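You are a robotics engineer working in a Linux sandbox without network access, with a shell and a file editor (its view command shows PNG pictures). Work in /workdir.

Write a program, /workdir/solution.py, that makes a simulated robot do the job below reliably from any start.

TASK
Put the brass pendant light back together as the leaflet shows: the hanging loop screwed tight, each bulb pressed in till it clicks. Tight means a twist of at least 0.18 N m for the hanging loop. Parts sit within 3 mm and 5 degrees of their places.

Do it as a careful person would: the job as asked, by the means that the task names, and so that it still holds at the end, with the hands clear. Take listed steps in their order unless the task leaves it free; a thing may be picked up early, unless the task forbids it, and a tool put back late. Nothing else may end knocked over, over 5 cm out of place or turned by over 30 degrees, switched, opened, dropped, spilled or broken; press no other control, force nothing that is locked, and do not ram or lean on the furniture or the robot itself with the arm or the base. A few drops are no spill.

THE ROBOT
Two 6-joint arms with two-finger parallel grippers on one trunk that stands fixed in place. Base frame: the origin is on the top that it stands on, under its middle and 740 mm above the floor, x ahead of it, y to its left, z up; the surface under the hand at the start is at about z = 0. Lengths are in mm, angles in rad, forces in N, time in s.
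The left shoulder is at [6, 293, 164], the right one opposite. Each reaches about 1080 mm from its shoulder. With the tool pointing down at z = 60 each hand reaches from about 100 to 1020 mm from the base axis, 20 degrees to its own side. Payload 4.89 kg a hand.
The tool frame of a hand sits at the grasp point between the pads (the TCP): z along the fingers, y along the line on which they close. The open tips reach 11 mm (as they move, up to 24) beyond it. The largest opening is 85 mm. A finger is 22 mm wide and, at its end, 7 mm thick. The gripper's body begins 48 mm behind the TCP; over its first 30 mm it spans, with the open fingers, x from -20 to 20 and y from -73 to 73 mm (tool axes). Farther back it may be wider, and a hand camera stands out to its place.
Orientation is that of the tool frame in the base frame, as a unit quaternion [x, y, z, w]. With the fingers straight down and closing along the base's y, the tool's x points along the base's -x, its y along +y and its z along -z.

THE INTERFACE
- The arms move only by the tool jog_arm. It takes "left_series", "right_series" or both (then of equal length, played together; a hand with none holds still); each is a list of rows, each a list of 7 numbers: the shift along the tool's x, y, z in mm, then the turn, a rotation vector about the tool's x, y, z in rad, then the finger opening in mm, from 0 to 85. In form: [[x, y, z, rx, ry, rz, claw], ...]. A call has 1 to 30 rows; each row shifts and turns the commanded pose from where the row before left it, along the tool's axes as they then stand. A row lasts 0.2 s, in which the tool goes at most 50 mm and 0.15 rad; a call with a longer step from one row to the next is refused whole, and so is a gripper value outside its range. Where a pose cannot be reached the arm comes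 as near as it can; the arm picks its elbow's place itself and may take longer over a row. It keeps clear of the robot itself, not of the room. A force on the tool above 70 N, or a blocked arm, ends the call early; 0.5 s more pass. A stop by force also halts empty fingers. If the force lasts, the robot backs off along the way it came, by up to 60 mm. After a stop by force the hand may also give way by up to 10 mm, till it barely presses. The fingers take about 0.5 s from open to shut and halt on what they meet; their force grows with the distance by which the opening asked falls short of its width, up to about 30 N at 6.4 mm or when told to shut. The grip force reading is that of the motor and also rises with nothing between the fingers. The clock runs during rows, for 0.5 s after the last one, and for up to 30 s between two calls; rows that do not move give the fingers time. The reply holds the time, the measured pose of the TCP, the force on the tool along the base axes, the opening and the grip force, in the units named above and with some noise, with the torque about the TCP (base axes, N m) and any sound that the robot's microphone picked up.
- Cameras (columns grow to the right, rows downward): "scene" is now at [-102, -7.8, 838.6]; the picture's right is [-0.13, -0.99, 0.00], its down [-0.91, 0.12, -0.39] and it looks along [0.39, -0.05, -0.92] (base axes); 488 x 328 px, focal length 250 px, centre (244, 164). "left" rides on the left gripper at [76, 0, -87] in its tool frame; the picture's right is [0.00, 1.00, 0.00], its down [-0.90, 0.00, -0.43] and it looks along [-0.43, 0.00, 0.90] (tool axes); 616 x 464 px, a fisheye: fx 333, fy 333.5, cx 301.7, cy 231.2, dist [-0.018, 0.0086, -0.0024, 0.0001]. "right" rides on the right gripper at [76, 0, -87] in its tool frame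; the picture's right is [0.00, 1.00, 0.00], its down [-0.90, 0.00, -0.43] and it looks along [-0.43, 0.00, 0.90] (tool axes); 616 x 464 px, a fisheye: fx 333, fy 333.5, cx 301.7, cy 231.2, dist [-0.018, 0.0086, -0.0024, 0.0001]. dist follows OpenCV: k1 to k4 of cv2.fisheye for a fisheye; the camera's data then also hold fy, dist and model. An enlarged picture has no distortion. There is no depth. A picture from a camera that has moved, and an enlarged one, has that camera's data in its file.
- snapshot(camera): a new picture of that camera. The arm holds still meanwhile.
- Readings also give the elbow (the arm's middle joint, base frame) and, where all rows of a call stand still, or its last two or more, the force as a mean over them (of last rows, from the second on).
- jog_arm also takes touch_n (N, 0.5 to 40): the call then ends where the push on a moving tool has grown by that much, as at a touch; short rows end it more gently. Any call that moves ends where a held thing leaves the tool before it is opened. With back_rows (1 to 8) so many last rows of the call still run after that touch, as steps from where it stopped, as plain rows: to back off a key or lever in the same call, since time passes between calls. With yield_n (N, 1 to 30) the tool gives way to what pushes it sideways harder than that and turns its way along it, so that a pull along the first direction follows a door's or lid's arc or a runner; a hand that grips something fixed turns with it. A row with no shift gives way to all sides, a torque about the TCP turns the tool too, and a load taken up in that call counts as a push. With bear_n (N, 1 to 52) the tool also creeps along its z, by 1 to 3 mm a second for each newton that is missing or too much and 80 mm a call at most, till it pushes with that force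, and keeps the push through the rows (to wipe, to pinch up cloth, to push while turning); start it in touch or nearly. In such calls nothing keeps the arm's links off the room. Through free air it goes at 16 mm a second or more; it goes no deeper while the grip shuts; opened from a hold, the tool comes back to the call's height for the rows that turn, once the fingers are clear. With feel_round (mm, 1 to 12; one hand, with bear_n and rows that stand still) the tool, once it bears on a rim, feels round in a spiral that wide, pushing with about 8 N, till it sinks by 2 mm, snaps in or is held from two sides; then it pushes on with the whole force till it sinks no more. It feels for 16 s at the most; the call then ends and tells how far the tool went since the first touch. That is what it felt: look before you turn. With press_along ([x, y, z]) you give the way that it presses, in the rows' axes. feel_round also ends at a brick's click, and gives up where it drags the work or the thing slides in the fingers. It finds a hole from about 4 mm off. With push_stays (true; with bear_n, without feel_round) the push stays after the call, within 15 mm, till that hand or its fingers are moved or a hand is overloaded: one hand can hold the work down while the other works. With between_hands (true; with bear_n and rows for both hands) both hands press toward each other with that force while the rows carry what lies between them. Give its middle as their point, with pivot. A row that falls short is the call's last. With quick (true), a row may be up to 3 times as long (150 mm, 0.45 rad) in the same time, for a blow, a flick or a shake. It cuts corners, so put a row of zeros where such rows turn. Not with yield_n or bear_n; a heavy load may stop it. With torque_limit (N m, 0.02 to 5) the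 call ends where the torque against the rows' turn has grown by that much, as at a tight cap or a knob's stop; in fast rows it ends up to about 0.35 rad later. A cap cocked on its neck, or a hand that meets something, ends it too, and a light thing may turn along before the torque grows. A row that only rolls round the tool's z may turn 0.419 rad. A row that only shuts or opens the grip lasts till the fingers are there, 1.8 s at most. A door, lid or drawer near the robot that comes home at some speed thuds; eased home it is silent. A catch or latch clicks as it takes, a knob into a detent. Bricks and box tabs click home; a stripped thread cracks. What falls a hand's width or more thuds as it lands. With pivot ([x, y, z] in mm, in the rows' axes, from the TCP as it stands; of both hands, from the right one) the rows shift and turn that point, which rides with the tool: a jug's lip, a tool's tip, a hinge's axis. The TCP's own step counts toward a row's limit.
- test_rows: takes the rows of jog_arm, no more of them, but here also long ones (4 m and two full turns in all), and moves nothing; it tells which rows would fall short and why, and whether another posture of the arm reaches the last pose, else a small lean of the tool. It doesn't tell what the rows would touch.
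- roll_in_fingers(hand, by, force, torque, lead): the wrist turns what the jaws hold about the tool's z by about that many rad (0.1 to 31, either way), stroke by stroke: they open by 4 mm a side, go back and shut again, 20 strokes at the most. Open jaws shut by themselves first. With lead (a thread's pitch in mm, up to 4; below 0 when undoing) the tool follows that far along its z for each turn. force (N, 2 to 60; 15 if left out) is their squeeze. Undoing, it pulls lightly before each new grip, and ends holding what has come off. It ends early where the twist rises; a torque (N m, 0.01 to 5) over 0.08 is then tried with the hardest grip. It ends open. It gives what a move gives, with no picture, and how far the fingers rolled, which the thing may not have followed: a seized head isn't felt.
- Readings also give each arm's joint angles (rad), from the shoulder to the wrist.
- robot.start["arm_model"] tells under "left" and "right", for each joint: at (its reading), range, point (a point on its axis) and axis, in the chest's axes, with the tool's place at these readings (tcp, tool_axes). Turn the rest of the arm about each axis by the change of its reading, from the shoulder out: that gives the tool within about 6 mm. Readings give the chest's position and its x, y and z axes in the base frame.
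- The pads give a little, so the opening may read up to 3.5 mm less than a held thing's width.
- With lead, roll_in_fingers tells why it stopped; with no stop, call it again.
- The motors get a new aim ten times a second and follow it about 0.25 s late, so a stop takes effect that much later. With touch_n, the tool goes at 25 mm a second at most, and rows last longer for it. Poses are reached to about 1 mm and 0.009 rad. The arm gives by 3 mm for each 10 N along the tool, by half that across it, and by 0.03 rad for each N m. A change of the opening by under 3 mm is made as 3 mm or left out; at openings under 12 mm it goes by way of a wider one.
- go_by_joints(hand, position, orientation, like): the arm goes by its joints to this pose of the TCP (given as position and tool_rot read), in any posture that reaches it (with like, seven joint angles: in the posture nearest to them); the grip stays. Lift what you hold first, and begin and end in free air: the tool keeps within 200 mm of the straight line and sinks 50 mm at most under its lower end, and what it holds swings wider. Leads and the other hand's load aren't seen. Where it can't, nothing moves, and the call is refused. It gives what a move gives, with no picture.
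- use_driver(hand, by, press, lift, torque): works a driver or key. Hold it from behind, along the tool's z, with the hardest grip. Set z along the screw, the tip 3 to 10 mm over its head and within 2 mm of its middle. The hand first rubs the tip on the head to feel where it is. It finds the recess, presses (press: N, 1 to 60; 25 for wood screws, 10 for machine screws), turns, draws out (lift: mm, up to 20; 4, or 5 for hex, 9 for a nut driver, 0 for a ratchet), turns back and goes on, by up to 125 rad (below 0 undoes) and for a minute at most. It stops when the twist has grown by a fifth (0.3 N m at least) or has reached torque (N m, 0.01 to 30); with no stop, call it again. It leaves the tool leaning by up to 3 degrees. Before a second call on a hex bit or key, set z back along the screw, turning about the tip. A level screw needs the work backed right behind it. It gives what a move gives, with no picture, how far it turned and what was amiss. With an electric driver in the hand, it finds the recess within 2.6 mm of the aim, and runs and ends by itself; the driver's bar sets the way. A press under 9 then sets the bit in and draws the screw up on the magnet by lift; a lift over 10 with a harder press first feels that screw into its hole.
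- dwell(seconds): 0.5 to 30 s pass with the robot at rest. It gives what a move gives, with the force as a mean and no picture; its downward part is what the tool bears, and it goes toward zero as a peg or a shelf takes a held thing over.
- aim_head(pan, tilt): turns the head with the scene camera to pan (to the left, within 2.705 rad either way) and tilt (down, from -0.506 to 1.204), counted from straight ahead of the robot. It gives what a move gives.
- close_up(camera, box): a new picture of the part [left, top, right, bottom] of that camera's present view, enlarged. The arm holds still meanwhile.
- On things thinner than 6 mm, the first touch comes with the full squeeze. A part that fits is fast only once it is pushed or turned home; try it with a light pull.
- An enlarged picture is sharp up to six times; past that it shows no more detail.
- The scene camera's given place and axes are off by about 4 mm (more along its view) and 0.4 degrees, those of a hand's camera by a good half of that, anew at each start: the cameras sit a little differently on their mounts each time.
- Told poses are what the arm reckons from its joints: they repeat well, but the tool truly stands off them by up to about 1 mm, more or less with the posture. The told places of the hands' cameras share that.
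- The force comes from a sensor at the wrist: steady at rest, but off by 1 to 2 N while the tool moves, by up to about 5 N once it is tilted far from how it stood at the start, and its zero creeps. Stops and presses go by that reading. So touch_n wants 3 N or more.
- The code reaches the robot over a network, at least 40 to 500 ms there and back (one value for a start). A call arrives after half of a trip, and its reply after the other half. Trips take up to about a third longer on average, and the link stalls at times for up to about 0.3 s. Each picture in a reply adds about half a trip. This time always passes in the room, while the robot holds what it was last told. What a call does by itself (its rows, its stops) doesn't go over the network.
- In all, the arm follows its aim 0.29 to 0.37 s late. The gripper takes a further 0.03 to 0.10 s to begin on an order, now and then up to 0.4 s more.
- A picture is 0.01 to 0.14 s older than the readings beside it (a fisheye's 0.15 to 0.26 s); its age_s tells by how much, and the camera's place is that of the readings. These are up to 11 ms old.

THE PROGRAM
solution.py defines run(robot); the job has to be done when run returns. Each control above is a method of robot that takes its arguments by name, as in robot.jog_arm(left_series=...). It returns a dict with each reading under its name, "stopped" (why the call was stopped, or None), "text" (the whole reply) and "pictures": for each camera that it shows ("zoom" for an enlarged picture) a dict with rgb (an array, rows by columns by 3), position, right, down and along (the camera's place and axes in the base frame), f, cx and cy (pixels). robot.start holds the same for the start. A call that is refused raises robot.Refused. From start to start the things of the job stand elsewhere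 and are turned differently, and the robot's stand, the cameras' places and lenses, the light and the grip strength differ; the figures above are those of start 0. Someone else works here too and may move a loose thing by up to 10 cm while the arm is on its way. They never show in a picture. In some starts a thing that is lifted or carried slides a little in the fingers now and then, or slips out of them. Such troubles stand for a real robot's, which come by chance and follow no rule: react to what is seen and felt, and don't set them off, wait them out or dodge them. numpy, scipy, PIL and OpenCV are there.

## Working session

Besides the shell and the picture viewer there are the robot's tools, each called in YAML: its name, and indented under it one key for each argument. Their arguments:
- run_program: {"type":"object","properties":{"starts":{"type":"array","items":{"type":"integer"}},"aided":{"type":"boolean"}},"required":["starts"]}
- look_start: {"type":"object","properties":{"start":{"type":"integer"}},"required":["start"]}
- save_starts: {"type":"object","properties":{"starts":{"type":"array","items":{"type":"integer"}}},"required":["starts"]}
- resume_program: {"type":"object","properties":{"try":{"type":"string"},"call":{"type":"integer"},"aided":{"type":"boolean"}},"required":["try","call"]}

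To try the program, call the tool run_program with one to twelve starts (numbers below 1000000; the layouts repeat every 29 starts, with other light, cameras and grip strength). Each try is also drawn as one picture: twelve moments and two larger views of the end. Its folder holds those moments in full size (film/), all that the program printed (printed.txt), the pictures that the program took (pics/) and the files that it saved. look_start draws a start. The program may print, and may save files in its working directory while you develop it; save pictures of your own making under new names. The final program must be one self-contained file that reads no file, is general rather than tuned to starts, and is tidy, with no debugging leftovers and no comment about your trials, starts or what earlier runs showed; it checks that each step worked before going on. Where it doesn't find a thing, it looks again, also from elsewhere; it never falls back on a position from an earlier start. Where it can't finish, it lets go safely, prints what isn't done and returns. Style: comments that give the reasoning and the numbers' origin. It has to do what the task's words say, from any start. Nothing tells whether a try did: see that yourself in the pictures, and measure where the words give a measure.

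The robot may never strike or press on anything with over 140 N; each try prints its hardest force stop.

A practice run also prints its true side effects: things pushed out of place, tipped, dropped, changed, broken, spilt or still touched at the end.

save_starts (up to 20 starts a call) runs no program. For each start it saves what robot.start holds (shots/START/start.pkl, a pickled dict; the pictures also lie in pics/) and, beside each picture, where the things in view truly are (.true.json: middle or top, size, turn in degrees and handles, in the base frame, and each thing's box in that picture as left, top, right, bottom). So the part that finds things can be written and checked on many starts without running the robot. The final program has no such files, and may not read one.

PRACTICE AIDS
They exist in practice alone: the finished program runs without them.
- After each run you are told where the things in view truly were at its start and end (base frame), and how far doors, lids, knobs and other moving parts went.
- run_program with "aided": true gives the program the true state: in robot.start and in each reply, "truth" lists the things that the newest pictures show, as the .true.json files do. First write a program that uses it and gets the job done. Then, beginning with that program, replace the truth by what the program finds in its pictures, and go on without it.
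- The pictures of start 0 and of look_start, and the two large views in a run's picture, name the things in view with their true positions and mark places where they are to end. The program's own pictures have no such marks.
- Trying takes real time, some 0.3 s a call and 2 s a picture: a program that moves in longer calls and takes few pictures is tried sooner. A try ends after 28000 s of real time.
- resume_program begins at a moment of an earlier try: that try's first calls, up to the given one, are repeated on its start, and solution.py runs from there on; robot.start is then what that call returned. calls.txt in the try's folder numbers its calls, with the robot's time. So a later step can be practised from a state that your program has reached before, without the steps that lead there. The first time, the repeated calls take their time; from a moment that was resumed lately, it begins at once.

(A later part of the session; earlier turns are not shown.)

```bash
cd /workdir; cat src/h_plan.py
```

```text
# ----------------------------------------------------------------------------------------------
# Plans: how to take a part, and how to bring it onto its peg or to a better place on the table
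# ----------------------------------------------------------------------------------------------

PAD_HALF = 11.0
TIGHT_GAP, GOOD_GAP = 1.5, 9.0
SLIDE = 10.0                  # a carried part is given this much more room, as it may slide in the fingers
LIFT = TRAVEL_HEIGHT + SLIDE
HOVER, RELEASE = 25.0, 12.0   # a part waits so high over its peg; the fingers open by so much to let go
YAWS = np.arange(24) * np.pi / 12
PARKED = {hand: (vec(400, 500 * side, 410), tool_axes(0, -0.35)) for hand, side in SIDE.items()}


def lean_of(held):
    """The lean of the tool at which a part, given in the tool's axes, stands upright."""
    return np.arctan2(-held.axis[0], -held.axis[2])


def upright_pose(held, foot, yaw):
    """The tool's pose that holds a part upright with the middle of its lower end at `foot`."""
    axes = tool_axes(yaw, lean_of(held))
    axes = turn(np.cross(axes @ held.axis, UP)) @ axes
    return foot - axes @ held.origin, axes


def carried(held, position, axes):
    """A part given in the tool's axes, with the tool at this pose."""
    return Part(held.kind, position + axes @ held.origin, axes @ held.axis)


def awkward(joints):
    """A small cost, in mm of gap, for a wrist that is wound up or bent far."""
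    return 0.3 * joints[..., 5] ** 2 + 1.5 * (joints[..., 4] - np.pi / 2) ** 2


class Way:
    """A way between a pose and free air: a first leg (often none), then straight up.

    gap: the least room that the arm has on it; corners: the shifts from the pose
    """

    def __init__(self, room, position, axes, opening, load=None, rise=None, legs=None):
        self.gap = -99.0
        rise = rise or max(TRAVEL_HEIGHT + 25 - position[2], 60)
        if legs is None:
            legs = [0 * UP, -45 * axes[:, 2]] + [reach * out + 3 * UP for reach in (25, 55) for out in CIRCLE[::2]]
        for leg in legs:
            corners = [leg, leg * (1, 1, 0) + rise * UP]
            shifts = np.vstack([np.linspace(0 * UP, leg, int(norm(leg) / 7) + 1)[:-1],
                                leg + np.outer(np.linspace(0, 1, 11) ** 1.4, corners[1] - leg)])
            joints = solve_joints(room.hand, position + shifts, axes)
            if not abs(np.diff(joints, axis=0)).max() < 0.4:
                continue
            gaps = room.clearance(joints, opening)
            if load is not None:
                # The part may touch its neighbour where it lies; then it shall come no nearer.
                points = position + shifts[:, None] + load[:, :3] @ axes.T
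                own = (room.to_things(points.reshape(-1, 3)).reshape(points.shape[:2]) - load[:, 3]).min(1)
                gaps = np.minimum(gaps, own + max(5 - own[0], 0))
            if gaps.min() > self.gap + 1.5 or self.gap < TIGHT_GAP <= gaps.min():
                self.gap, self.corners, self.joints = gaps.min(), corners, joints[-1]
            if self.gap > min(gaps[0] - 1, 4):
                break


class Grasp:
    """The tool's pose to take a part by a point; `held` is the part in the tool's axes.

    width: how wide the part is there; inset: how far the fingertips are to reach past the point
    """

    def __init__(self, part, point, width, inset, axes):
        self.part, self.width, self.axes = part, width, axes
        # The point lies `aside` from the pad's lower long edge and `inset` from its end;
        # nearer to that corner where the corner would else come within 1 mm of the table.
        sine, cosine = abs(axes[2, 0]), -axes[2, 2]
        room, aside = point[2] - 1 - abs(axes[2, 1]) * (width / 2 + 11), PAD_HALF
        if aside * sine + inset * cosine > room:
            aside = np.clip(room / max(2 * sine, 1e-6), 5, PAD_HALF)
            inset = max((room - aside * sine) / cosine, 2.5)
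        self.position = point - axes @ vec(np.sign(axes[2, 0]) * (aside - PAD_HALF), 0, fingertip(width) - inset)
        self.held = Part(part.kind, (part.origin - self.position) @ axes, part.axis @ axes)

    def follow(self, before):
        """Moves along with its part, which was measured anew and lay as `before` till then."""
        spin = turn((self.part.yaw - before.yaw) * UP) if not self.part.standing or self.part.kind is LOOP else np.eye(3)
        self.position, self.axes = self.part.middle + spin @ (self.position - before.middle), spin @ self.axes

    def find_ways(self, room, room_with_part):
        """Finds the opening and the ways in and out. Returns the least gap on them."""
        self.hand, self.gap = room.hand, -99.0
        joints = solve_joints(room.hand, self.position, self.axes)
        # The fingers open 7 mm wide of the part on either side, or 3 mm where there is little room.
        wide, narrow = (room.clearance(joints, self.width + extra)[0] for extra in (14, 6))
        self.opening = self.width + (14 if wide > min(narrow - 1, 5) else 6)
        self.way_in = Way(room_with_part, self.position, self.axes, self.opening)
        if self.way_in.gap >= TIGHT_GAP:
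            self.way_out = Way(room, self.position, self.axes, self.width, self.held.balls(), rise=LIFT)
            self.gap = min(self.way_in.gap, self.way_out.gap)
        return self.gap


TILTS = np.radians(np.arange(-60, 61, 15))


def round_grasps(part, grip, width, tilt):
    """Lists of grasps across the part's axis; all in one list hold it alike."""
    point, inset = part.origin + grip * part.axis, part.kind.inset
    if part.standing:
        yaws = YAWS if part.kind is not LOOP else part.yaw + vec(-1, 1) * np.pi / 2  # the pads either side of its ring
        return [[Grasp(part, point, width, inset, tool_axes(yaw, tilt)) for yaw in yaws]] if part.kind is not LOOP or not tilt else []
    families = [[Grasp(part, point, width, inset, turn(roll * part.axis) @ tool_axes(yaw, tilt)) for roll in (0, -0.15, 0.15, -0.3, 0.3)]
                for yaw in part.yaw + vec(0, np.pi)]
    # Pads that lie along the loop would meet its ring, which is wider than its nut.
    return [grasps for grasps in families if part.kind is not LOOP or abs(lean_of(grasps[0].held)) > 1.05]


def fitting_grasps(part):
    """Pairs of a cost and of grasps with which a part can go straight onto its peg."""
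    kind, families = part.kind, []
    ends = [part] + ([Part(kind, part.origin + kind.height * part.axis, -part.axis)] if kind.either_way_up and not part.standing else [])
    for end, (rank, grip), tilt in itertools.product(ends, enumerate(kind.grips), TILTS):
        for grasps in round_grasps(end, grip, kind.width_at(grip), tilt):
            lean = abs(lean_of(grasps[0].held))
            for grasp in grasps:
                grasp.part = part
            if lean < 1.95:
                # For a lying part half way is best: the hand then leans as much at the lamp as at the table.
                families.append((2 * rank + (4 * lean if part.standing else 2 * abs(lean - np.pi / 4)), grasps))
    return families


def shifting_grasps(part):
    """Pairs of a cost and of grasps that are good enough to move a part on the table, also out of a corner."""
    kind, families = part.kind, []
    for tilt in TILTS:
        cost = 3 * abs(tilt)
        for grip in kind.grips:
            families += [(cost, grasps) for grasps in round_grasps(part, grip, kind.width_at(grip), tilt)]
        if not part.standing:
            for grip, width in kind.end_grips:
                families += [(cost + 3, grasps) for grasps in round_grasps(part, grip, width, tilt)]
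            if kind.height < 60:
                across = part.yaw + np.pi / 2
                families += [(cost + 4, [Grasp(part, part.middle, kind.height, 7, tool_axes(yaw, tilt))])
                             for yaw in (across, across + np.pi)]
        elif kind is DISH and part.axis[2] > 0 and abs(tilt) < 0.3:
            # By its wall, with one finger in the cup, where a flat pad bridges 2.4 mm of the curve.
            families += [(cost + 4, [Grasp(part, part.origin + 11 * UP + side * 27 * axes[:, 1], 5.5, 4, axes)
                                     for axes in (tool_axes(yaw, tilt) for yaw in YAWS)]) for side in (-1, 1)]
    return families


class Placing:
    """The tool's yaw at a peg, with the way along which the open hand leaves again."""

    def __init__(self, peg, yaw, gap, way_off):
        self.peg, self.yaw, self.gap, self.way_off = peg, yaw, gap, way_off


def entry_height(kind):
    """The height at which a part's lower end begins to pass over what is on its peg."""
    return BULB.seat + BULB.height if kind is SHADE else ROD_TOP if kind.count == 1 else SOCKET_TOP


class Scene:
    """What is known of the table, and the plans that follow from it."""

    def __init__(self, table, lamp, leaflet, rack):
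        self.table, self.lamp, self.leaflet, self.rack = table, lamp, leaflet, rack
        self.loose, self.fitted = [], {}  # parts on the table; (kind, peg) -> part on the lamp
        self.failed = []                  # (hand, joint angles) of grasps and placings not to try again

    def changed(self, gone=(), added=(), fitted=()):
        """A copy without some parts, with more loose ones, and with more on the lamp."""
        scene = copy.copy(self)
        scene.loose = [part for part in self.loose if part not in gone] + list(added)
        scene.fitted = {key: part for key, part in self.fitted.items() if part not in gone}
        scene.fitted.update({key: self.seated(*key) for key in fitted})
        return scene

    def seated(self, kind, peg):
        return Part(kind, self.lamp.peg(peg) + kind.seat * UP)

    def open_pegs(self, kind):
        return [peg for peg in ([None] if kind.count == 1 else range(3)) if (kind, peg) not in self.fitted]

    def missing(self, kind):
        return len(self.open_pegs(kind)) - sum(part.kind is kind for part in self.loose)

    def near_lamp(self, part):
        return min(norm((part.middle - self.lamp.peg(peg))[:2]) for peg in (None, 0, 1, 2)) < 100

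    def in_the_way(self, kind, peg):
        """The loose parts that stand too close to where a part is to come down."""
        points = self.seated(kind, peg).wires()[::3].reshape(-1, 3)
        return [part for part in self.loose if part.distance(points).min() < 5]

    def note_failure(self, hand, position, axes):
        self.failed.append((hand, solve_joints(hand, position, axes)[0]))

    @contextlib.contextmanager
    def attempt(self, hand, position, axes):
        """Notes the tool's pose as failed if the enclosed steps run into trouble."""
        try:
            yield
        except Trouble:
            self.note_failure(hand, position, axes)
            raise

    def has_failed(self, hand, joints):
        """For rows of joint angles: whether an attempt has failed with the arm standing so, whatever the hand's roll."""
        before = np.reshape([other[:5] for side, other in self.failed if side == hand], (-1, 1, 5))
        return (abs(before - np.atleast_2d(joints)[:, :5]).max(2) < 0.1).any(0)

    def room(self, hand, other_joints=None):
        """The obstacles for one hand; the other one is parked unless its joint angles are given."""
        if other_joints is None:
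            other_joints = solve_joints(OTHER[hand], *PARKED[OTHER[hand]])[0]
        things = [self.lamp, self.leaflet, self.rack, *self.loose, *self.fitted.values()]
        return Obstacles(hand, other_joints, [thing for thing in things if thing], self.lamp.centre[1])

    def hands_for(self, place):
        return sorted(SIDE, key=lambda hand: -SIDE[hand] * (place[1] + 0.3 * self.lamp.centre[1]))

    def viewpoints(self, hand, part, yaw):
        """Yields poses from which the hand's camera looks down on a part, the freest sight first."""
        rest, room, options = self.changed(gone=[part]).room(hand), self.room(hand), []
        marks = part.wires().reshape(-1, 3)[::53]
        marks = marks[marks[:, 2] >= np.median(marks[:, 2])]
        for aside in (0 * UP, *(75 * CIRCLE[::4])):
            sight = np.linspace(marks, part.middle + aside + 260 * UP, 45)
            hidden = (rest.to_things(sight.reshape(-1, 3)).reshape(sight.shape[:2]) < -1).any(0).mean()
            # Leaning back a little puts what lies under the camera well inside its picture.
            poses = [(part.middle + aside + height * UP - axes @ MOUNT, axes) for height in (235, 300)
                     for axes in (tool_axes(yaw + spin * np.pi / 4, -0.2) for spin in (0, 1, -1, 2, -2, 4))]
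            gaps = room.clearance(solve_joints(hand, *map(np.array, zip(*poses))), 85)
            options += [(hidden + norm(aside) / 500, pose) for pose, gap in zip(poses, gaps) if gap > GOOD_GAP + 3][:1]
        return [pose for _, pose in sorted(options, key=lambda option: option[0])]

    # Taking a part and bringing it onto its peg

    def best_grasp(self, hand, part, grasps):
        """The freest of these grasps, or None."""
        room, whole = self.changed(gone=[part]).room(hand), self.room(hand)
        joints = solve_joints(hand, [g.position for g in grasps], np.array([g.axes for g in grasps]))
        gaps = room.clearance(joints, grasps[0].width + 6)
        gaps[self.has_failed(hand, joints)] = -99
        costs = awkward(joints) + [12 * abs(g.axes[2, 1]) for g in grasps]
        best = None
        for i in np.argsort(np.nan_to_num(costs) - np.minimum(gaps, GOOD_GAP + 6))[:5]:
            grasp = copy.copy(grasps[i])
            if gaps[i] >= TIGHT_GAP and grasp.find_ways(room, whole) >= TIGHT_GAP:
                # The way in counts the part itself, which is 4 to 7 mm from the fingers.
                grasp.merit = min(gaps[i], GOOD_GAP) + min(grasp.gap, 5) - costs[i] - 2 * bool(norm(grasp.way_out.corners[0]))
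                if best is None or grasp.merit > best.merit:
                    best = grasp
                if grasp.gap > 4:
                    break
        return best

    def placings(self, hand, held, width):
        """The ways to bring a held part down onto a free peg, the freest first."""
        kind, room, found = held.kind, self.room(hand), []
        travel = entry_height(kind) + HOVER - kind.seat
        for peg in self.open_pegs(kind):
            if self.in_the_way(kind, peg):
                continue
            poses = [upright_pose(held, self.seated(kind, peg).origin, yaw) for yaw in YAWS]
            joints = solve_joints(hand, *map(np.array, zip(*poses)))
            gaps = room.clearance(joints, width + 8)
            gaps[self.has_failed(hand, joints)] = -99
            merits = np.minimum(gaps, GOOD_GAP + 6) - np.nan_to_num(awkward(joints))
            after = self.changed(fitted=[(kind, peg)]).room(hand)
            for i in [i for i in np.argsort(-merits) if gaps[i] >= TIGHT_GAP][:3]:
                position, axes = poses[i]
                down = Way(room, position, axes, width, rise=travel, legs=[0 * UP])
                off = Way(after, position, axes, width + RELEASE, rise=70, legs=[-45 * axes[:, 2], 0 * UP])
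                if min(down.gap, off.gap) >= TIGHT_GAP:
                    found.append((merits[i], Placing(peg, YAWS[i], gaps[i], off)))
        return [placing for _, placing in sorted(found, key=lambda pair: -pair[0])]

    def direct_grasp(self, part):
        """The best grasp that brings a part straight onto a free peg, or None. Its merit counts both ends."""
        best, families, rest = None, fitting_grasps(part), self.changed(gone=[part])
        options = [(cost + 2 * rank, hand, grasps) for rank, hand in enumerate(self.hands_for(part.middle)) for cost, grasps in families]
        for cost, hand, grasps in sorted(options, key=lambda option: option[0]):
            if best and best.merit > 2 * GOOD_GAP + 2 - cost:
                break
            grasp = self.best_grasp(hand, part, grasps)
            for placing in rest.placings(hand, grasp.held, grasp.width)[:1] if grasp else ():
                grasp.merit += min(placing.gap, GOOD_GAP) - cost
                if best is None or grasp.merit > best.merit:
                    best = grasp
        return best

    def grasp_in_place(self, part):
        """A grasp, as upright as may be, for a part that is on its peg."""
        for (_, grasps), hand in itertools.product(sorted(fitting_grasps(part), key=lambda pair: pair[0]), self.hands_for(part.middle)):
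            grasp = self.best_grasp(hand, part, grasps)
            if grasp:
                return grasp
        self.failed.clear()
        raise Trouble(f"no way was found to take hold of the {part.kind.name} again")

    # Moving a part to a better place on the table

    def free_spots(self, near):
        """Places on the table with room all round, those close to `near` first."""
        places = TABLE_GRID[::10, ::10].reshape(-1, 3)
        places = places[(places[:, 0] > 150) & ((places[:, :2] > self.table[0] + 90) & (places[:, :2] < self.table[1] - 90)).all(1)]
        room = self.room("left")
        space = np.min([room.to_things(places + height * UP) for height in (10, 70)]
                       + [norm(places - self.lamp.centre) - ARM_REACH - 40]
                       + [norm((places - SHOULDER[hand])[:, :2]) - 170 for hand in SIDE], 0)
        order = np.argsort(norm(places - near * (1, 1, 0)) - 4 * np.minimum(space, 90))
        chosen = []
        for place in places[order][space[order] > 50]:
            if all(norm(place - other) > 70 for other in chosen):
                chosen.append(place)
        return chosen[:8]

    def layings(self, grasp, held):
        """Yields (tool position, tool axes, part) for putting down what was taken with this grasp.

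        It comes to rest in its usual way if the hand can turn it so, else in the next best.
        """
        kind, hand, room = held.kind, grasp.hand, self.room(grasp.hand)
        spots, rise_before = self.free_spots(grasp.part.middle), carried(grasp.held, grasp.position, grasp.axes).rise
        for rise in kind.rests:
            if abs(held.axis[1]) < 0.1:
                leans = {round(lean_of(held) + side * (UPRIGHT - rise), 2) for side in (1, -1)}
                tilted = [axes for axes in (tool_axes(0, lean) for lean in leans) if axes[2, 2] < -0.4]
            else:
                tilted = [grasp.axes] if abs(rise - rise_before) < 0.1 else []
            for turn_rank, place, axes in itertools.product(range(12), spots, tilted):
                every = np.array([turn(yaw * UP) @ axes for yaw in YAWS[::2]])
                parts = [kind.resting(place, rise, carried(held, place, turned).yaw) for turned in every]
                positions = np.array([part.origin - turned @ held.origin for part, turned in zip(parts, every)])
                joints = solve_joints(hand, positions, every)
                i = np.argsort(awkward(joints))[5 * turn_rank % 12]
                if not self.has_failed(hand, joints[i])[0] \
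                        and Way(room, positions[i], every[i], grasp.width + RELEASE, legs=[0 * UP]).gap > GOOD_GAP:
                    yield positions[i], every[i], parts[i]

    def at_turn_of(self, kind):
        """The scene as it will be when the steps before this kind's are done."""
        earlier = LEAFLET_ORDER[:LEAFLET_ORDER.index(kind)]
        return self.changed(gone=[part for part in self.loose if part.kind in earlier],
                            fitted=[(other, peg) for other in earlier for peg in self.open_pegs(other)])

    def will_do(self, part):
        """Whether a part is out of the way of the others, and can be taken with some ease when its turn comes."""
        if any(part in self.in_the_way(DISH, peg) for peg in self.open_pegs(DISH)):
            return False
        grasp = self.at_turn_of(part.kind).direct_grasp(part)
        return grasp is not None and grasp.gap > 3

    def shifting_grasp(self, part):
        """The best grasp after which a part can be put down where it will do, or None."""
        rest, grasps = self.changed(gone=[part]), []
        for hand, (cost, family) in itertools.product(SIDE, shifting_grasps(part)):
            grasp = self.best_grasp(hand, part, family)
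            if grasp:
                grasp.merit -= cost
                grasps.append(grasp)
        grasps.sort(key=lambda grasp: -grasp.merit)
        for grasp in grasps[:4]:
            if rest.good_laying(grasp, grasp.held):
                return grasp
        # A part that has to be turned over needs two moves; the first only lays it on its side.
        return next((grasp for grasp in grasps for _, _, laid in itertools.islice(rest.layings(grasp, grasp.held), 1)
                     if abs(laid.rise - part.rise) > 1), None)

    def good_laying(self, grasp, held):
        return next((laying for laying in itertools.islice(self.layings(grasp, held), 12)
                     if self.changed(added=laying[2:]).will_do(laying[2])), None)

    def next_move(self, kind):
        """What to do next toward fitting this kind: a grasp, and whether its part goes onto the lamp."""
        # What lies close to the lamp gets harder to reach with each part that is fitted, so it is moved early.
        for part in self.loose:
            if part.kind is not kind and not part.ready and self.near_lamp(part):
                part.ready = self.will_do(part)
                grasp = None if part.ready else self.shifting_grasp(part)
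                if grasp:
                    return grasp, False
        parts = [part for part in self.loose if part.kind is kind]
        if not parts:
            raise Trouble(f"a {kind.name} was not found")
        grasps = [grasp for grasp in map(self.direct_grasp, parts) if grasp]
        if grasps:
            return max(grasps, key=lambda grasp: grasp.merit + 5 * self.near_lamp(grasp.part)), True
        neighbours = sorted((other for other in self.loose if other not in parts),
                            key=lambda other: min(other.distance(part.middle[None])[0] for part in parts))
        for part in parts + [other for other in neighbours if min(other.distance(part.middle[None])[0] for part in parts) < 80]:
            grasp = self.shifting_grasp(part)
            if grasp:
                return grasp, False
        self.failed.clear()  # what has failed once is worth another try now
        raise Trouble(f"no way was found to take the {kind.name}")
```

```bash
cd /workdir; cat src/i_eyes.py
```

```text
# ----------------------------------------------------------------------------------------------
# The robot: moving through free air, and looking
# ----------------------------------------------------------------------------------------------

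# (x, y to the hand's own side, yaw, lean) of the TCP, 410 mm up. With the first three each hand
# covers its half of the table; the others look again from elsewhere.
SURVEY = (((560, 270, 0, -0.35), (400, 90, 0, -0.35), (170, 170, 0, -0.25)),
          ((640, 480, 0, -0.1), (620, 60, 0, -0.1), (260, 0, -0.8, -0.3), (150, 620, 1.2, -0.3)))


class Observer:
    """Moves the arms about and keeps the scene up to date from what their cameras see."""

    def __init__(self, robot):
        self.robot, self.readings = robot, dict(robot.start)
        self.arms = {hand: Arm(robot, hand, self.readings) for hand in SIDE}
        self.lenses = {hand: Picture(robot.start["pictures"][hand]) for hand in SIDE}
        self.mounts = {hand: (MOUNT, MOUNT_AXES) for hand in SIDE}
        self.scene = None
        self.pegs = {}  # (hand, peg) -> its foot point as that hand sees it

    def room(self, hand):
        other = self.arms[OTHER[hand]].joints
        return self.scene.room(hand, other) if self.scene else Obstacles(hand, other, [])

    def travel(self, hand, position, axes, opening=None, held=None, then=()):
        """Goes to a pose, high over the loose parts. Returns False, unmoved, if there is no way.

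        held: the part in the fingers; then: further poses that must be within reach from there
        """
        arm, room = self.arms[hand], self.room(hand)
        opening = arm.opening if opening is None else opening
        narrow = min(opening, arm.opening)
        hand_with = (float(arm.read("width")), held.balls() + vec(0, 0, 0, SLIDE)) if held else (narrow,)
        path = find_path(room, arm.joints, solve_joints(hand, position, axes)[0], *hand_with)
        poses = path and arm.along(pace(room, path, *hand_with), (position, axes))
        if not poses or not arm.can_reach(poses, then):
            return False
        # The fingers open only once the hand is there; the still rows let it settle for a picture.
        arm.glide(poses + poses[-1:], [narrow] * (len(poses) - 2) + [opening] * 3)
        return True

    def park(self, hand):
        """Puts a hand high up on its own side, out of the other's way."""
        if norm(self.arms[hand].position - PARKED[hand][0]) > 20 and not self.travel(hand, *PARKED[hand], 85):
            raise Trouble(f"the {hand} hand finds no way back")

    def placed(self, hand, picture, position):
        """A hand camera's picture, put at the camera's true place."""
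        axes = picture.axes @ MOUNT_AXES.T
        return picture.placed(position + axes @ self.mounts[hand][0], axes @ self.mounts[hand][1])

    def snapshot(self, hand):
        """The raw picture with where the hand and the whole robot were."""
        picture = Picture(self.robot.snapshot(camera=hand)["pictures"][hand])
        joints = {side: arm.joints for side, arm in self.arms.items()}
        openings = {side: float(np.clip(arm.read("width"), 0, 85)) for side, arm in self.arms.items()}
        return hand, picture, self.arms[hand].read("position"), robot_balls(joints, openings)

    def close_up(self, hand, parts):
        """An enlarged picture of some parts (or any points), with 10 mm to spare round them."""
        position, axes = self.arms[hand].measured
        points = np.vstack([part.wires().reshape(-1, 3) if isinstance(part, Part) else part for part in parts])
        camera = self.lenses[hand].placed(position + axes @ self.mounts[hand][0], axes @ self.mounts[hand][1])
        box = camera.box(points, 10 * camera.focal[0] / norm(points[0] - camera.position))
        return self.placed(hand, Picture(self.robot.close_up(camera=hand, box=box)["pictures"]["zoom"]), position)

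    def views(self, shots):
        """The snapshots that show the table, sorted by colour."""
        views = []
        for hand, picture, position, robot in shots:
            with contextlib.suppress(Trouble):
                views.append(View(self.placed(hand, picture, position), robot))
        return views

    def calibrate(self, shots):
        """Each camera sits a little off its told place; its own pictures of the open pads tell by how much."""
        for hand in SIDE:
            found = []
            for picture in [self.lenses[hand]] + [shot[1] for shot in shots if shot[0] == hand]:
                with contextlib.suppress(Trouble):
                    found.append(find_mount(picture, 85))
            if found:
                places, axes = zip(*found)
                self.mounts[hand] = np.mean(places, 0), Rotation.from_matrix(axes).mean().as_matrix()

    def fly_over(self, places):
        shots = []
        for hand, side in SIDE.items():
            self.park(OTHER[hand])
            for x, y, yaw, lean in places:
                if self.travel(hand, vec(x, side * y, 410), tool_axes(side * yaw, lean), 85):
                    shots.append(self.snapshot(hand))
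        return shots

    def cover_known(self, view):
        """Masks all in a view that is neither bare table nor a loose part, but for the rack."""
        view.cover_floor(self.scene.table)
        if self.scene.leaflet:
            view.cover_balls(self.scene.leaflet.balls())
        for thing in [self.scene.lamp, *self.scene.fitted.values()]:
            view.cover(thing.wires())

    def find_scene(self, shots):
        """The table and what stands fixed on it, or None without the lamp."""
        views = self.views(shots)
        table, leaflet = find_table(views), find_leaflet(views)
        for view in views:
            view.cover_floor(table)
            if leaflet:
                view.cover_balls(leaflet.balls())
        lamp = find_lamp(views)
        return lamp and Scene(table, lamp, leaflet, None)

    def update(self, shots, whole=False, any_rest=False):
        """Brings the loose parts up to date; the rack too if the `whole` table is in the pictures."""
        scene, views = self.scene, self.views(shots)
        for view in views:
            self.cover_known(view)
        if whole:
            scene.rack = find_rack(views) or scene.rack
        for view in views if scene.rack else ():
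            view.cover(scene.rack.wires())
        scene.loose = find_parts(views, scene.loose, {kind: len(scene.open_pegs(kind)) for kind in LEAFLET_ORDER}, any_rest)

    def survey(self):
        """Looks over the whole table, and again from elsewhere as long as something is missing."""
        shots = []
        for places in SURVEY:
            shots += self.fly_over(places)
            if self.scene is None:
                self.calibrate(shots)
                self.scene = self.find_scene(shots)
            for any_rest in (False, True) if self.scene else ():
                self.update(shots, whole=True, any_rest=any_rest)
                if not any(map(self.scene.missing, LEAFLET_ORDER)):
                    return
        if self.scene is None:
            raise Trouble("the lamp was not found")

    def measure_pegs(self):
        """Each hand measures the rod and the sockets from straight above, where errors of height do not tell."""
        lamp = self.scene.lamp
        for hand in ("right", "left"):
            self.park(OTHER[hand])
            for peg in (0, 1, 2, None):
                foot, body = lamp.peg(peg), HUB if peg is None else SOCKET
                for axes in (tool_axes(yaw, -0.2) for yaw in (0, -0.8, 0.8, -1.6, 1.6)):
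                    position = foot + 310 * UP - axes @ self.mounts[hand][0]
                    if self.travel(hand, position, axes, 85):
                        found, share = fit_peg(self.close_up(hand, [foot + 60 * UP + 30 * CIRCLE]), body, foot)
                        if share > CLEAR_SHARE:
                            self.pegs[hand, peg] = found
                            break
        if len({peg for _, peg in self.pegs}) < 2:
            raise Trouble("the lamp's rod and sockets were not seen clearly")
        values = least_squares(lambda v: np.ravel([Lamp(v, v[2]).peg(peg) - found for (_, peg), found in self.pegs.items()]),
                               [*lamp.centre[:2], lamp.yaw], loss="soft_l1").x
        self.scene.lamp = Lamp(values, values[2])
        # The two hands differ by a millimetre or so; a measurement that strays farther is a false one.
        self.pegs = {key: found for key, found in self.pegs.items() if norm(found - self.scene.lamp.peg(key[1])) < 2.5}

    def peg(self, hand, peg):
        return self.pegs.get((hand, peg), self.scene.lamp.peg(peg))

    def hiding(self, hand, part):
        """A function for the distance from points to whatever may hide a part from this hand's camera."""
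        room, arm = self.scene.changed(gone=[part]).room(hand), self.arms[hand]
        (position, axes), opening = arm.measured, arm.opening
        return lambda points: np.minimum(room.to_things(points), to_fingers((points - position) @ axes, opening))

    def height_on_peg(self, hand, part, least_share, bodies=None):
        """How far a part on a peg stands above where it should, or None if it is not seen there.

        The hand looks from where it is, if that is close by, and else from above.
        """
        self.park(OTHER[hand])
        close_by = [None] if norm(self.arms[hand].position - part.middle) < 150 else []
        for pose in close_by + self.scene.viewpoints(hand, part, part.yaw)[:2]:
            if pose is None or self.travel(hand, *pose, 85):
                picture = self.close_up(hand, [part, part.middle[None] + 15 * UP])
                height, share = fit_seated(picture, part, bodies or part.kind.bodies, self.hiding(hand, part))
                if share > least_share:
                    return height
        return None

    def measure(self, hand, picture, part, reach):
        """Corrects a loose part's pose from an enlarged picture. Returns whether it was seen."""
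        found, share = fit_resting(picture, part, self.hiding(hand, part), reach)
        if share > CLEAR_SHARE:
            part.origin, part.axis = found.origin, found.axis
        return share > CLEAR_SHARE

    def inspect(self, hand, part, yaw=0.0):
        """Looks down on a part, to see that it is still there and to measure it and its neighbours."""
        self.park(OTHER[hand])
        looks = 0
        for pose in self.scene.viewpoints(hand, part, yaw):
            if looks == 3 or not self.travel(hand, *pose, 85):
                continue
            looks += 1
            shots = [self.snapshot(hand)]
            self.update(shots)
            if part not in self.scene.loose:
                raise Trouble(f"the {part.kind.name} has been moved")
            near = [other for other in self.scene.loose if other is not part and other.distance(part.middle[None])[0] < 65]
            if not part.standing:
                self.find_ends(shots, part, near)
            picture = self.close_up(hand, [part, *near])
            if self.measure(hand, picture, part, 7):
                for other in near:
                    self.measure(hand, picture, other, 5)
                return
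        if looks:
            self.scene.loose.remove(part)
        raise Trouble(f"the {part.kind.name} was not seen clearly")

    def find_ends(self, shots, part, near):
        """Matches a lying part anew in a close picture, which tells its two ends apart better than the survey."""
        for view in self.views(shots):
            self.cover_known(view)
            for other in near:
                view.cover(other.wires())
            score, found = match_part([view], part.kind, part.middle, part.rise, part.yaw + np.arange(16) * np.pi / 8, 8)
            if score > 0.42:
                part.origin, part.axis = found.origin, found.axis
```

```bash
cd /workdir; cat src/j_job.py
```

```text
# ----------------------------------------------------------------------------------------------
# The job
# ----------------------------------------------------------------------------------------------

LIGHT_TOUCH = 5.0   # the force reading is off by 1 to 2 N while the tool moves
FIRM_TOUCH = 12.0   # enough for a peg's chamfer to guide a part that is 2 mm off
HARDEST_PUSH = 36.0  # push fits take 30 N at most, and a leaning tool reads up to 5 N wrong
SIDE_GIVE = 0.15    # mm that the arm gives for each newton across the tool
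THREAD_LEAD = 1.5   # mm a turn, as on an M10 rod
TIGHT_TWIST = 0.32  # N m: the 0.18 that is asked for, with room for the error of the reading
ATTEMPTS = 24       # for each kind of part, counting those that only clear the way


class Job(Observer):
    """Takes the parts one by one and fits them."""

    def __init__(self, robot):
        super().__init__(robot)
        self.grasp = None  # how the part in the fingers was taken
        self.held = None   # how it lies in the tool's axes
        self.down = None   # which way was down in these axes when that was last known

    @property
    def arm(self):
        return self.arms[self.grasp.hand]

    def holds(self):
        """Whether the fingers are shut on something as wide as their part; the pads give a little."""
        return abs(self.arm.read("width") - self.grasp.width + 0.5) < 3

    def check_hold(self):
        if not self.holds():
            raise Trouble(f"the {self.held.kind.name} slipped out of the fingers")

    def foot(self):
        """Where the lower end of the part in the fingers is."""
        return carried(self.held, *self.arm.measured).origin

    # Picking up and putting down

    def take(self, grasp):
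        """Looks at a loose part from close by, and picks it up."""
        part, hand, before = grasp.part, grasp.hand, copy.copy(grasp.part)
        self.inspect(hand, part, np.arctan2(-grasp.axes[0, 1], grasp.axes[1, 1]))
        grasp.follow(before)
        with self.scene.attempt(hand, grasp.position, grasp.axes):
            if grasp.find_ways(self.scene.changed(gone=[part]).room(hand), self.scene.room(hand)) < TIGHT_GAP:
                raise Trouble(f"the {part.kind.name} has to be taken in another way")
            self.reach(grasp)
            self.lift()
        self.arm.glide(self.arm.line(grasp.position + grasp.way_out.corners[-1], step=30))
        self.check_hold()

    def reach(self, grasp):
        """Brings the open fingers round a part, feeling for anything in their way, and shuts them."""
        self.grasp, part = grasp, grasp.part
        arm, (leg, top) = self.arm, grasp.position + np.array(grasp.way_in.corners)
        poses = arm.line(leg, step=5, start=(top, grasp.axes))
        poses += arm.line(grasp.position, step=4, start=poses[-1])
        if not self.travel(grasp.hand, top, grasp.axes, grasp.opening, then=poses):
            raise Trouble(f"the hand cannot get to the {part.kind.name} in this way")
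        try:
            # Within 2 mm of the goal it is only the table that the fingertips have met.
            if arm.play(poses + poses[-1:], touch_n=LIGHT_TOUCH) and norm(arm.position - grasp.position) > 2:
                raise Trouble(f"the hand met something on its way to the {part.kind.name}")
            # A last look before the fingers shut, in case the part was moved while the hand came down.
            if fit_resting(self.close_up(grasp.hand, [part]), part, self.hiding(grasp.hand, part), 4)[1] < FAINT_SHARE:
                raise Trouble(f"the {part.kind.name} is not between the fingers")
            arm.grip(0)
            if not self.holds():
                arm.grip(grasp.opening)
                raise Trouble(f"the fingers did not get hold of the {part.kind.name}")
        except Trouble:
            arm.back_along(poses)
            raise
        # The pads have drawn the part into their middle plane, as planned.
        position, axes = arm.measured
        planned = carried(grasp.held, grasp.position, grasp.axes)
        self.held, self.down = Part(part.kind, (planned.origin - position) @ axes, planned.axis @ axes), -UP @ axes
        self.held.origin[1], self.held.axis[1] = grasp.held.origin[1], grasp.held.axis[1]
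        self.scene.loose = [other for other in self.scene.loose if other is not part]

    def lift(self):
        """Takes a part off the table, gently while it could still catch on its neighbours."""
        grasp, arm = self.grasp, self.arm
        leg = arm.position + grasp.way_out.corners[0]
        poses = arm.through([leg, leg + 25 * UP], step=5)
        if arm.play(poses, touch_n=FIRM_TOUCH) and self.holds():
            arm.back_along([(grasp.position, grasp.axes)] + poses)
            self.scene.loose.append(grasp.part)
            self.let_go(grasp.way_in, grasp.opening)
            raise Trouble(f"the {grasp.part.kind.name} caught on something as it was lifted")

    def look_in_hand(self):
        """Measures how the part lies between the pads now. Returns how far it has moved."""
        hand, before, pose = self.grasp.hand, self.held, self.arm.measured
        self.check_hold()
        down = -UP @ pose[1]
        downs = unit(np.linspace(down, self.down, 1 + int(2 * norm(down - self.down))) * (1, 0, 1))
        points = carried(before, *pose).wires().reshape(-1, 3)
        picture = self.close_up(hand, [points, points + SLIDE * pose[1] @ downs[-1]]).placed(*self.mounts[hand])
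        found, share = fit_held(picture, before, self.grasp.width, downs)
        if share < CLEAR_SHARE:
            raise Trouble(f"the {before.kind.name} is not seen clearly between the fingers")
        self.held, self.down = found, down
        return max(norm(found.origin - before.origin), norm(found.middle - before.middle))

    def let_go(self, way, opening):
        """Opens the fingers and leaves along this way."""
        arm = self.arm
        # Any push is taken off first, or the hand would dip as it opens.
        arm.play(arm.line(arm.measured[0]))
        arm.grip(opening)
        self.held = None
        poses = arm.through(arm.position + np.array(way.corners), step=20)
        arm.glide(poses + poses[-1:] * 2)

    def put_down(self):
        """Sets the part in the fingers down on the table, if possible where it is easy to fit from."""
        grasp, arm, opening = self.grasp, self.arm, self.grasp.width + RELEASE
        if abs(self.held.axis[1]) + abs(self.held.origin[1]) < 0.1:
            with contextlib.suppress(Trouble):
                self.look_in_hand()
        self.check_hold()
        laying = self.scene.good_laying(grasp, self.held) or next(self.scene.layings(grasp, self.held), None)
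        if laying is None:
            raise Trouble(f"no place was found to put the {self.held.kind.name} down")
        position, axes, laid = laying
        poses = arm.line(position + 20 * UP, step=5, start=(position + LIFT * UP, axes))
        poses += arm.line(position - 8 * UP, step=2, start=poses[-1])
        with self.scene.attempt(grasp.hand, position, axes):
            if not self.travel(grasp.hand, position + LIFT * UP, axes, held=self.held, then=poses):
                raise Trouble(f"the hand cannot get to where the {laid.kind.name} is to be put down")
            # A part that has slid in the fingers meets the table up to 20 mm early.
            if arm.play(poses, touch_n=LIGHT_TOUCH) and arm.position[2] > position[2] + 20 and self.holds():
                arm.back_along(poses)
                raise Trouble(f"something is in the way where the {laid.kind.name} is to be put down")
        self.check_hold()
        self.scene.loose.append(laid)
        self.let_go(Way(self.room(grasp.hand), position, axes, opening), opening)

    # Fitting

    def line_up(self):
        """Holds the part upright over a free peg. Returns the placing."""
        hand, arm, kind, placing = self.grasp.hand, self.arm, self.held.kind, None
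        for _ in range(8):
            options = self.scene.placings(hand, self.held, self.grasp.width)
            if not options:
                break
            # After a slide in the fingers the hand stays where it is, if that still has room.
            placing = next((p for p in options if placing and (p.peg, p.yaw) == (placing.peg, placing.yaw)), options[0])
            hover, seated = (self.peg(hand, placing.peg) + height * UP for height in (entry_height(kind) + HOVER, kind.seat))
            above, below = (upright_pose(self.held, foot, placing.yaw) for foot in (hover, seated))
            if not self.travel(hand, *above, held=self.held, then=arm.line(below[0], step=5, start=above)):
                self.scene.note_failure(hand, *below)
            elif self.look_in_hand() < 3:
                above = upright_pose(self.held, hover, placing.yaw)
                arm.glide(arm.line(*above) + [above] * 2)
                # What the arm still lacks of the pose is made up for, at the part's lower end.
                if norm((hover - self.foot())[:2]) > 0.5:
                    arm.play(arm.line(arm.position + (hover - self.foot()) * (1, 1, 0)) * 2)
                return placing
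        raise Trouble(f"no way was found to bring the {kind.name} over its place")

    def lower(self, seat):
        """Lowers the part till its lower end meets its seat. Where it meets the peg's end instead, it feels for the hole."""
        arm, kind = self.arm, self.held.kind
        free, entry = arm.read("contact_force"), DISH.seat + DISH.height if kind is SHADE else entry_height(kind)
        for _ in range(6):
            left = self.foot()[2] - seat[2]
            poses = arm.through([arm.position - max(left - 5, 0) * UP], step=4)
            poses += arm.line(arm.position - (left + 6) * UP, step=2, start=poses[-1])
            stopped = arm.play(poses, touch_n=FIRM_TOUCH)
            if stopped and self.foot()[2] > seat[2] + 2.5:
                with contextlib.suppress(Trouble):
                    self.look_in_hand()  # it may have slid since it was last seen
            self.check_hold()
            miss = seat - self.foot()
            if not stopped or miss[2] > -2.5:
                return
            if self.foot()[2] < entry - 4:
                # On the peg it only binds, so the hand gives way to the push from the side.
                arm.play(arm.line(arm.position + SIDE_GIVE * (arm.read("contact_force") - free) * (1, 1, 0)) * 2)
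            elif norm(miss[:2]) > 3:
                arm.play(arm.through(arm.position + 8 * UP + [0 * UP, miss * (1, 1, 0)], step=4))
            else:
                arm.play(arm.stay(3), bear_n=10, feel_round=5, press_along=(-UP @ arm.axes).tolist())
        raise Trouble(f"the {kind.name} does not go down onto its seat")

    def press_in(self):
        """Presses a bulb down, a little harder each time. Returns whether it has clicked."""
        arm = self.arm
        for _ in range(12):
            if arm.has_clicked() or arm.read("contact_force")[2] > HARDEST_PUSH or arm.play(arm.line(arm.position - 1.5 * UP) * 3):
                break
        return arm.has_clicked()

    def set_home(self, part):
        """Brings the part in the fingers straight down to the place of `part`, which is marked ready if it is home there."""
        arm, kind = self.arm, part.kind
        above, arm.sounds = arm.position, []
        try:
            with self.scene.attempt(self.grasp.hand, arm.position + part.origin - self.foot(), arm.axes):
                self.lower(part.origin)
            part.ready = self.press_in() if kind is BULB else kind is not LOOP
        except Trouble:
            # A part that has slipped out here, or is stuck, stays where it is and gets looked at.
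            if self.holds() and not arm.play(arm.line(above, step=4), touch_n=2 * FIRM_TOUCH):
                raise

    def fit(self):
        """Brings the part in the fingers onto a peg, lets go of it there, and sees that it stays."""
        hand, kind = self.grasp.hand, self.held.kind
        placing = self.line_up()
        part = Part(kind, self.peg(hand, placing.peg) + kind.seat * UP, unit(UP + 1e-4 * heading(placing.yaw)))
        self.set_home(part)
        self.scene.fitted[kind, placing.peg] = part
        self.let_go(placing.way_off, self.grasp.width + RELEASE)
        height = self.height_on_peg(hand, part, FAINT_SHARE)
        if height is None:
            del self.scene.fitted[kind, placing.peg]
            raise Trouble(f"the {kind.name} is not seen on its peg")
        if height > 4 and kind is not LOOP:
            part.origin[2], part.ready = kind.seat + height, False

    def press_home(self, kind, peg):
        """Takes hold again of a part that is on its peg but not home, and presses it down."""
        part = self.scene.fitted[kind, peg]
        grasp = self.scene.grasp_in_place(part)
        self.park(OTHER[grasp.hand])
        with self.scene.attempt(grasp.hand, grasp.position, grasp.axes):
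            self.reach(grasp)
        part.origin[2] = kind.seat
        try:
            self.set_home(part)
        finally:
            self.let_go(grasp.way_in, grasp.opening)

    def tighten(self):
        """Takes the hanging loop from above and screws it down till the twist says that it is tight."""
        loop, width = self.scene.fitted[LOOP, None], LOOP.width_at(8)
        place = loop.origin + (3 + fingertip(width)) * UP  # the fingertips stay 3 mm above the nut's lower face
        options = [(hand, tool_axes(loop.yaw + side * np.pi / 2)) for hand in SIDE for side in (-1, 1)]
        for hand, axes in sorted(options, key=lambda o: np.nan_to_num(awkward(solve_joints(o[0], place, o[1]))[0], nan=99)):
            self.park(OTHER[hand])
            arm, above = self.arms[hand], self.peg(hand, None) + (place[2] + 65) * UP
            poses = arm.line(above - 65 * UP, step=5, start=(above, axes))
            if self.travel(hand, above, axes, 50, then=poses):
                break
        else:
            raise Trouble("neither hand gets over the hanging loop")
        try:
            if arm.play(poses, touch_n=LIGHT_TOUCH):
                raise Trouble("the hand met something on its way to the hanging loop")
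            if arm.grip(0) < width - 4:
                del self.scene.fitted[LOOP, None]
                raise Trouble("the hanging loop is not on the rod")
            # The 7 mm down to the collar are 4.7 turns, or 29 rad.
            for _ in range(4):
                reply = arm.call("roll_in_fingers", hand=hand, by=16, force=25, torque=TIGHT_TWIST, lead=THREAD_LEAD)
                arm.position, arm.axes = arm.measured
                if "torque asked for" in (reply["stopped"] or ""):
                    break
            else:
                raise Trouble("the hanging loop does not get tight")
        finally:
            arm.grip(50)
            arm.glide(arm.line(above, step=20) + [(above, arm.axes)] * 2)
        loop.origin[2] = LOOP_TIGHT
        height = self.height_on_peg(hand, loop, FAINT_SHARE, LOOP.bodies[:1])
        if height is None or height > 4:
            loop.origin[2] = LOOP.seat
            raise Trouble("the hanging loop is not seen down on the collar")
        loop.ready = True

    # The whole

    def recover(self, kind):
        """After trouble: sets down what is still held, and finds what has gone astray."""
        if self.held and self.holds():
            self.put_down()
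        self.held = None
        if any(map(self.scene.missing, LEAFLET_ORDER)):
            self.survey()
        # A part that slipped out over a peg may have dropped onto it.
        for peg in self.scene.open_pegs(kind):
            part, hand = self.scene.seated(kind, peg), self.scene.hands_for(self.scene.lamp.peg(peg))[0]
            if self.scene.missing(kind) and self.height_on_peg(hand, part, CLEAR_SHARE + 0.1) is not None:
                self.scene.fitted[kind, peg] = part

    def step(self, kind):
        """Does the next thing toward having all parts of this kind home."""
        for (other, peg), part in self.scene.fitted.items():
            if not part.ready:
                return self.tighten() if other is LOOP else self.press_home(other, peg)
        grasp, onto_lamp = self.scene.next_move(kind)
        self.take(grasp)
        return self.fit() if onto_lamp else self.put_down()

    def lacking(self, kind):
        """How many parts of this kind are not home yet."""
        return kind.count - sum(other is kind and part.ready for (other, _), part in self.scene.fitted.items()) if self.scene else kind.count

    def work(self):
        self.survey()
        self.measure_pegs()
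        for kind in LEAFLET_ORDER:
            troubled = False
            for _ in range(ATTEMPTS):
                try:
                    if troubled:
                        self.recover(kind)
                    self.step(kind)
                    troubled, self.scene.failed = False, []
                except Trouble as trouble:
                    print(f"Trying again: {trouble}.")
                    troubled = True
                if not self.lacking(kind):
                    break
            else:
                raise Trouble(f"the {kind.name} could not be fitted")

    def withdraw(self):
        """Sets down anything that is still held, at worst on whatever is right below, and clears the hands away."""
        with contextlib.suppress(Trouble):
            if self.held and self.holds():
                self.put_down()
        with contextlib.suppress(Trouble):
            if self.held and self.holds():
                self.arm.play(self.arm.line(self.arm.position - (self.foot()[2] + 20) * UP, step=5), touch_n=LIGHT_TOUCH)
                self.let_go(Way(self.room(self.grasp.hand), *self.arm.measured, self.grasp.opening), self.grasp.opening)
        for hand in SIDE:
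            with contextlib.suppress(Trouble):
                self.park(hand)


def run(robot):
    job = Job(robot)
    try:
        job.work()
    except Trouble as trouble:
        print(f"Stopped: {trouble}.")
    job.withdraw()
    left = [f"{kind.name} ({job.lacking(kind)})" for kind in LEAFLET_ORDER if job.lacking(kind)]
    print(f"Not done: {', '.join(left)}." if left else "The pendant light is together again.")
```

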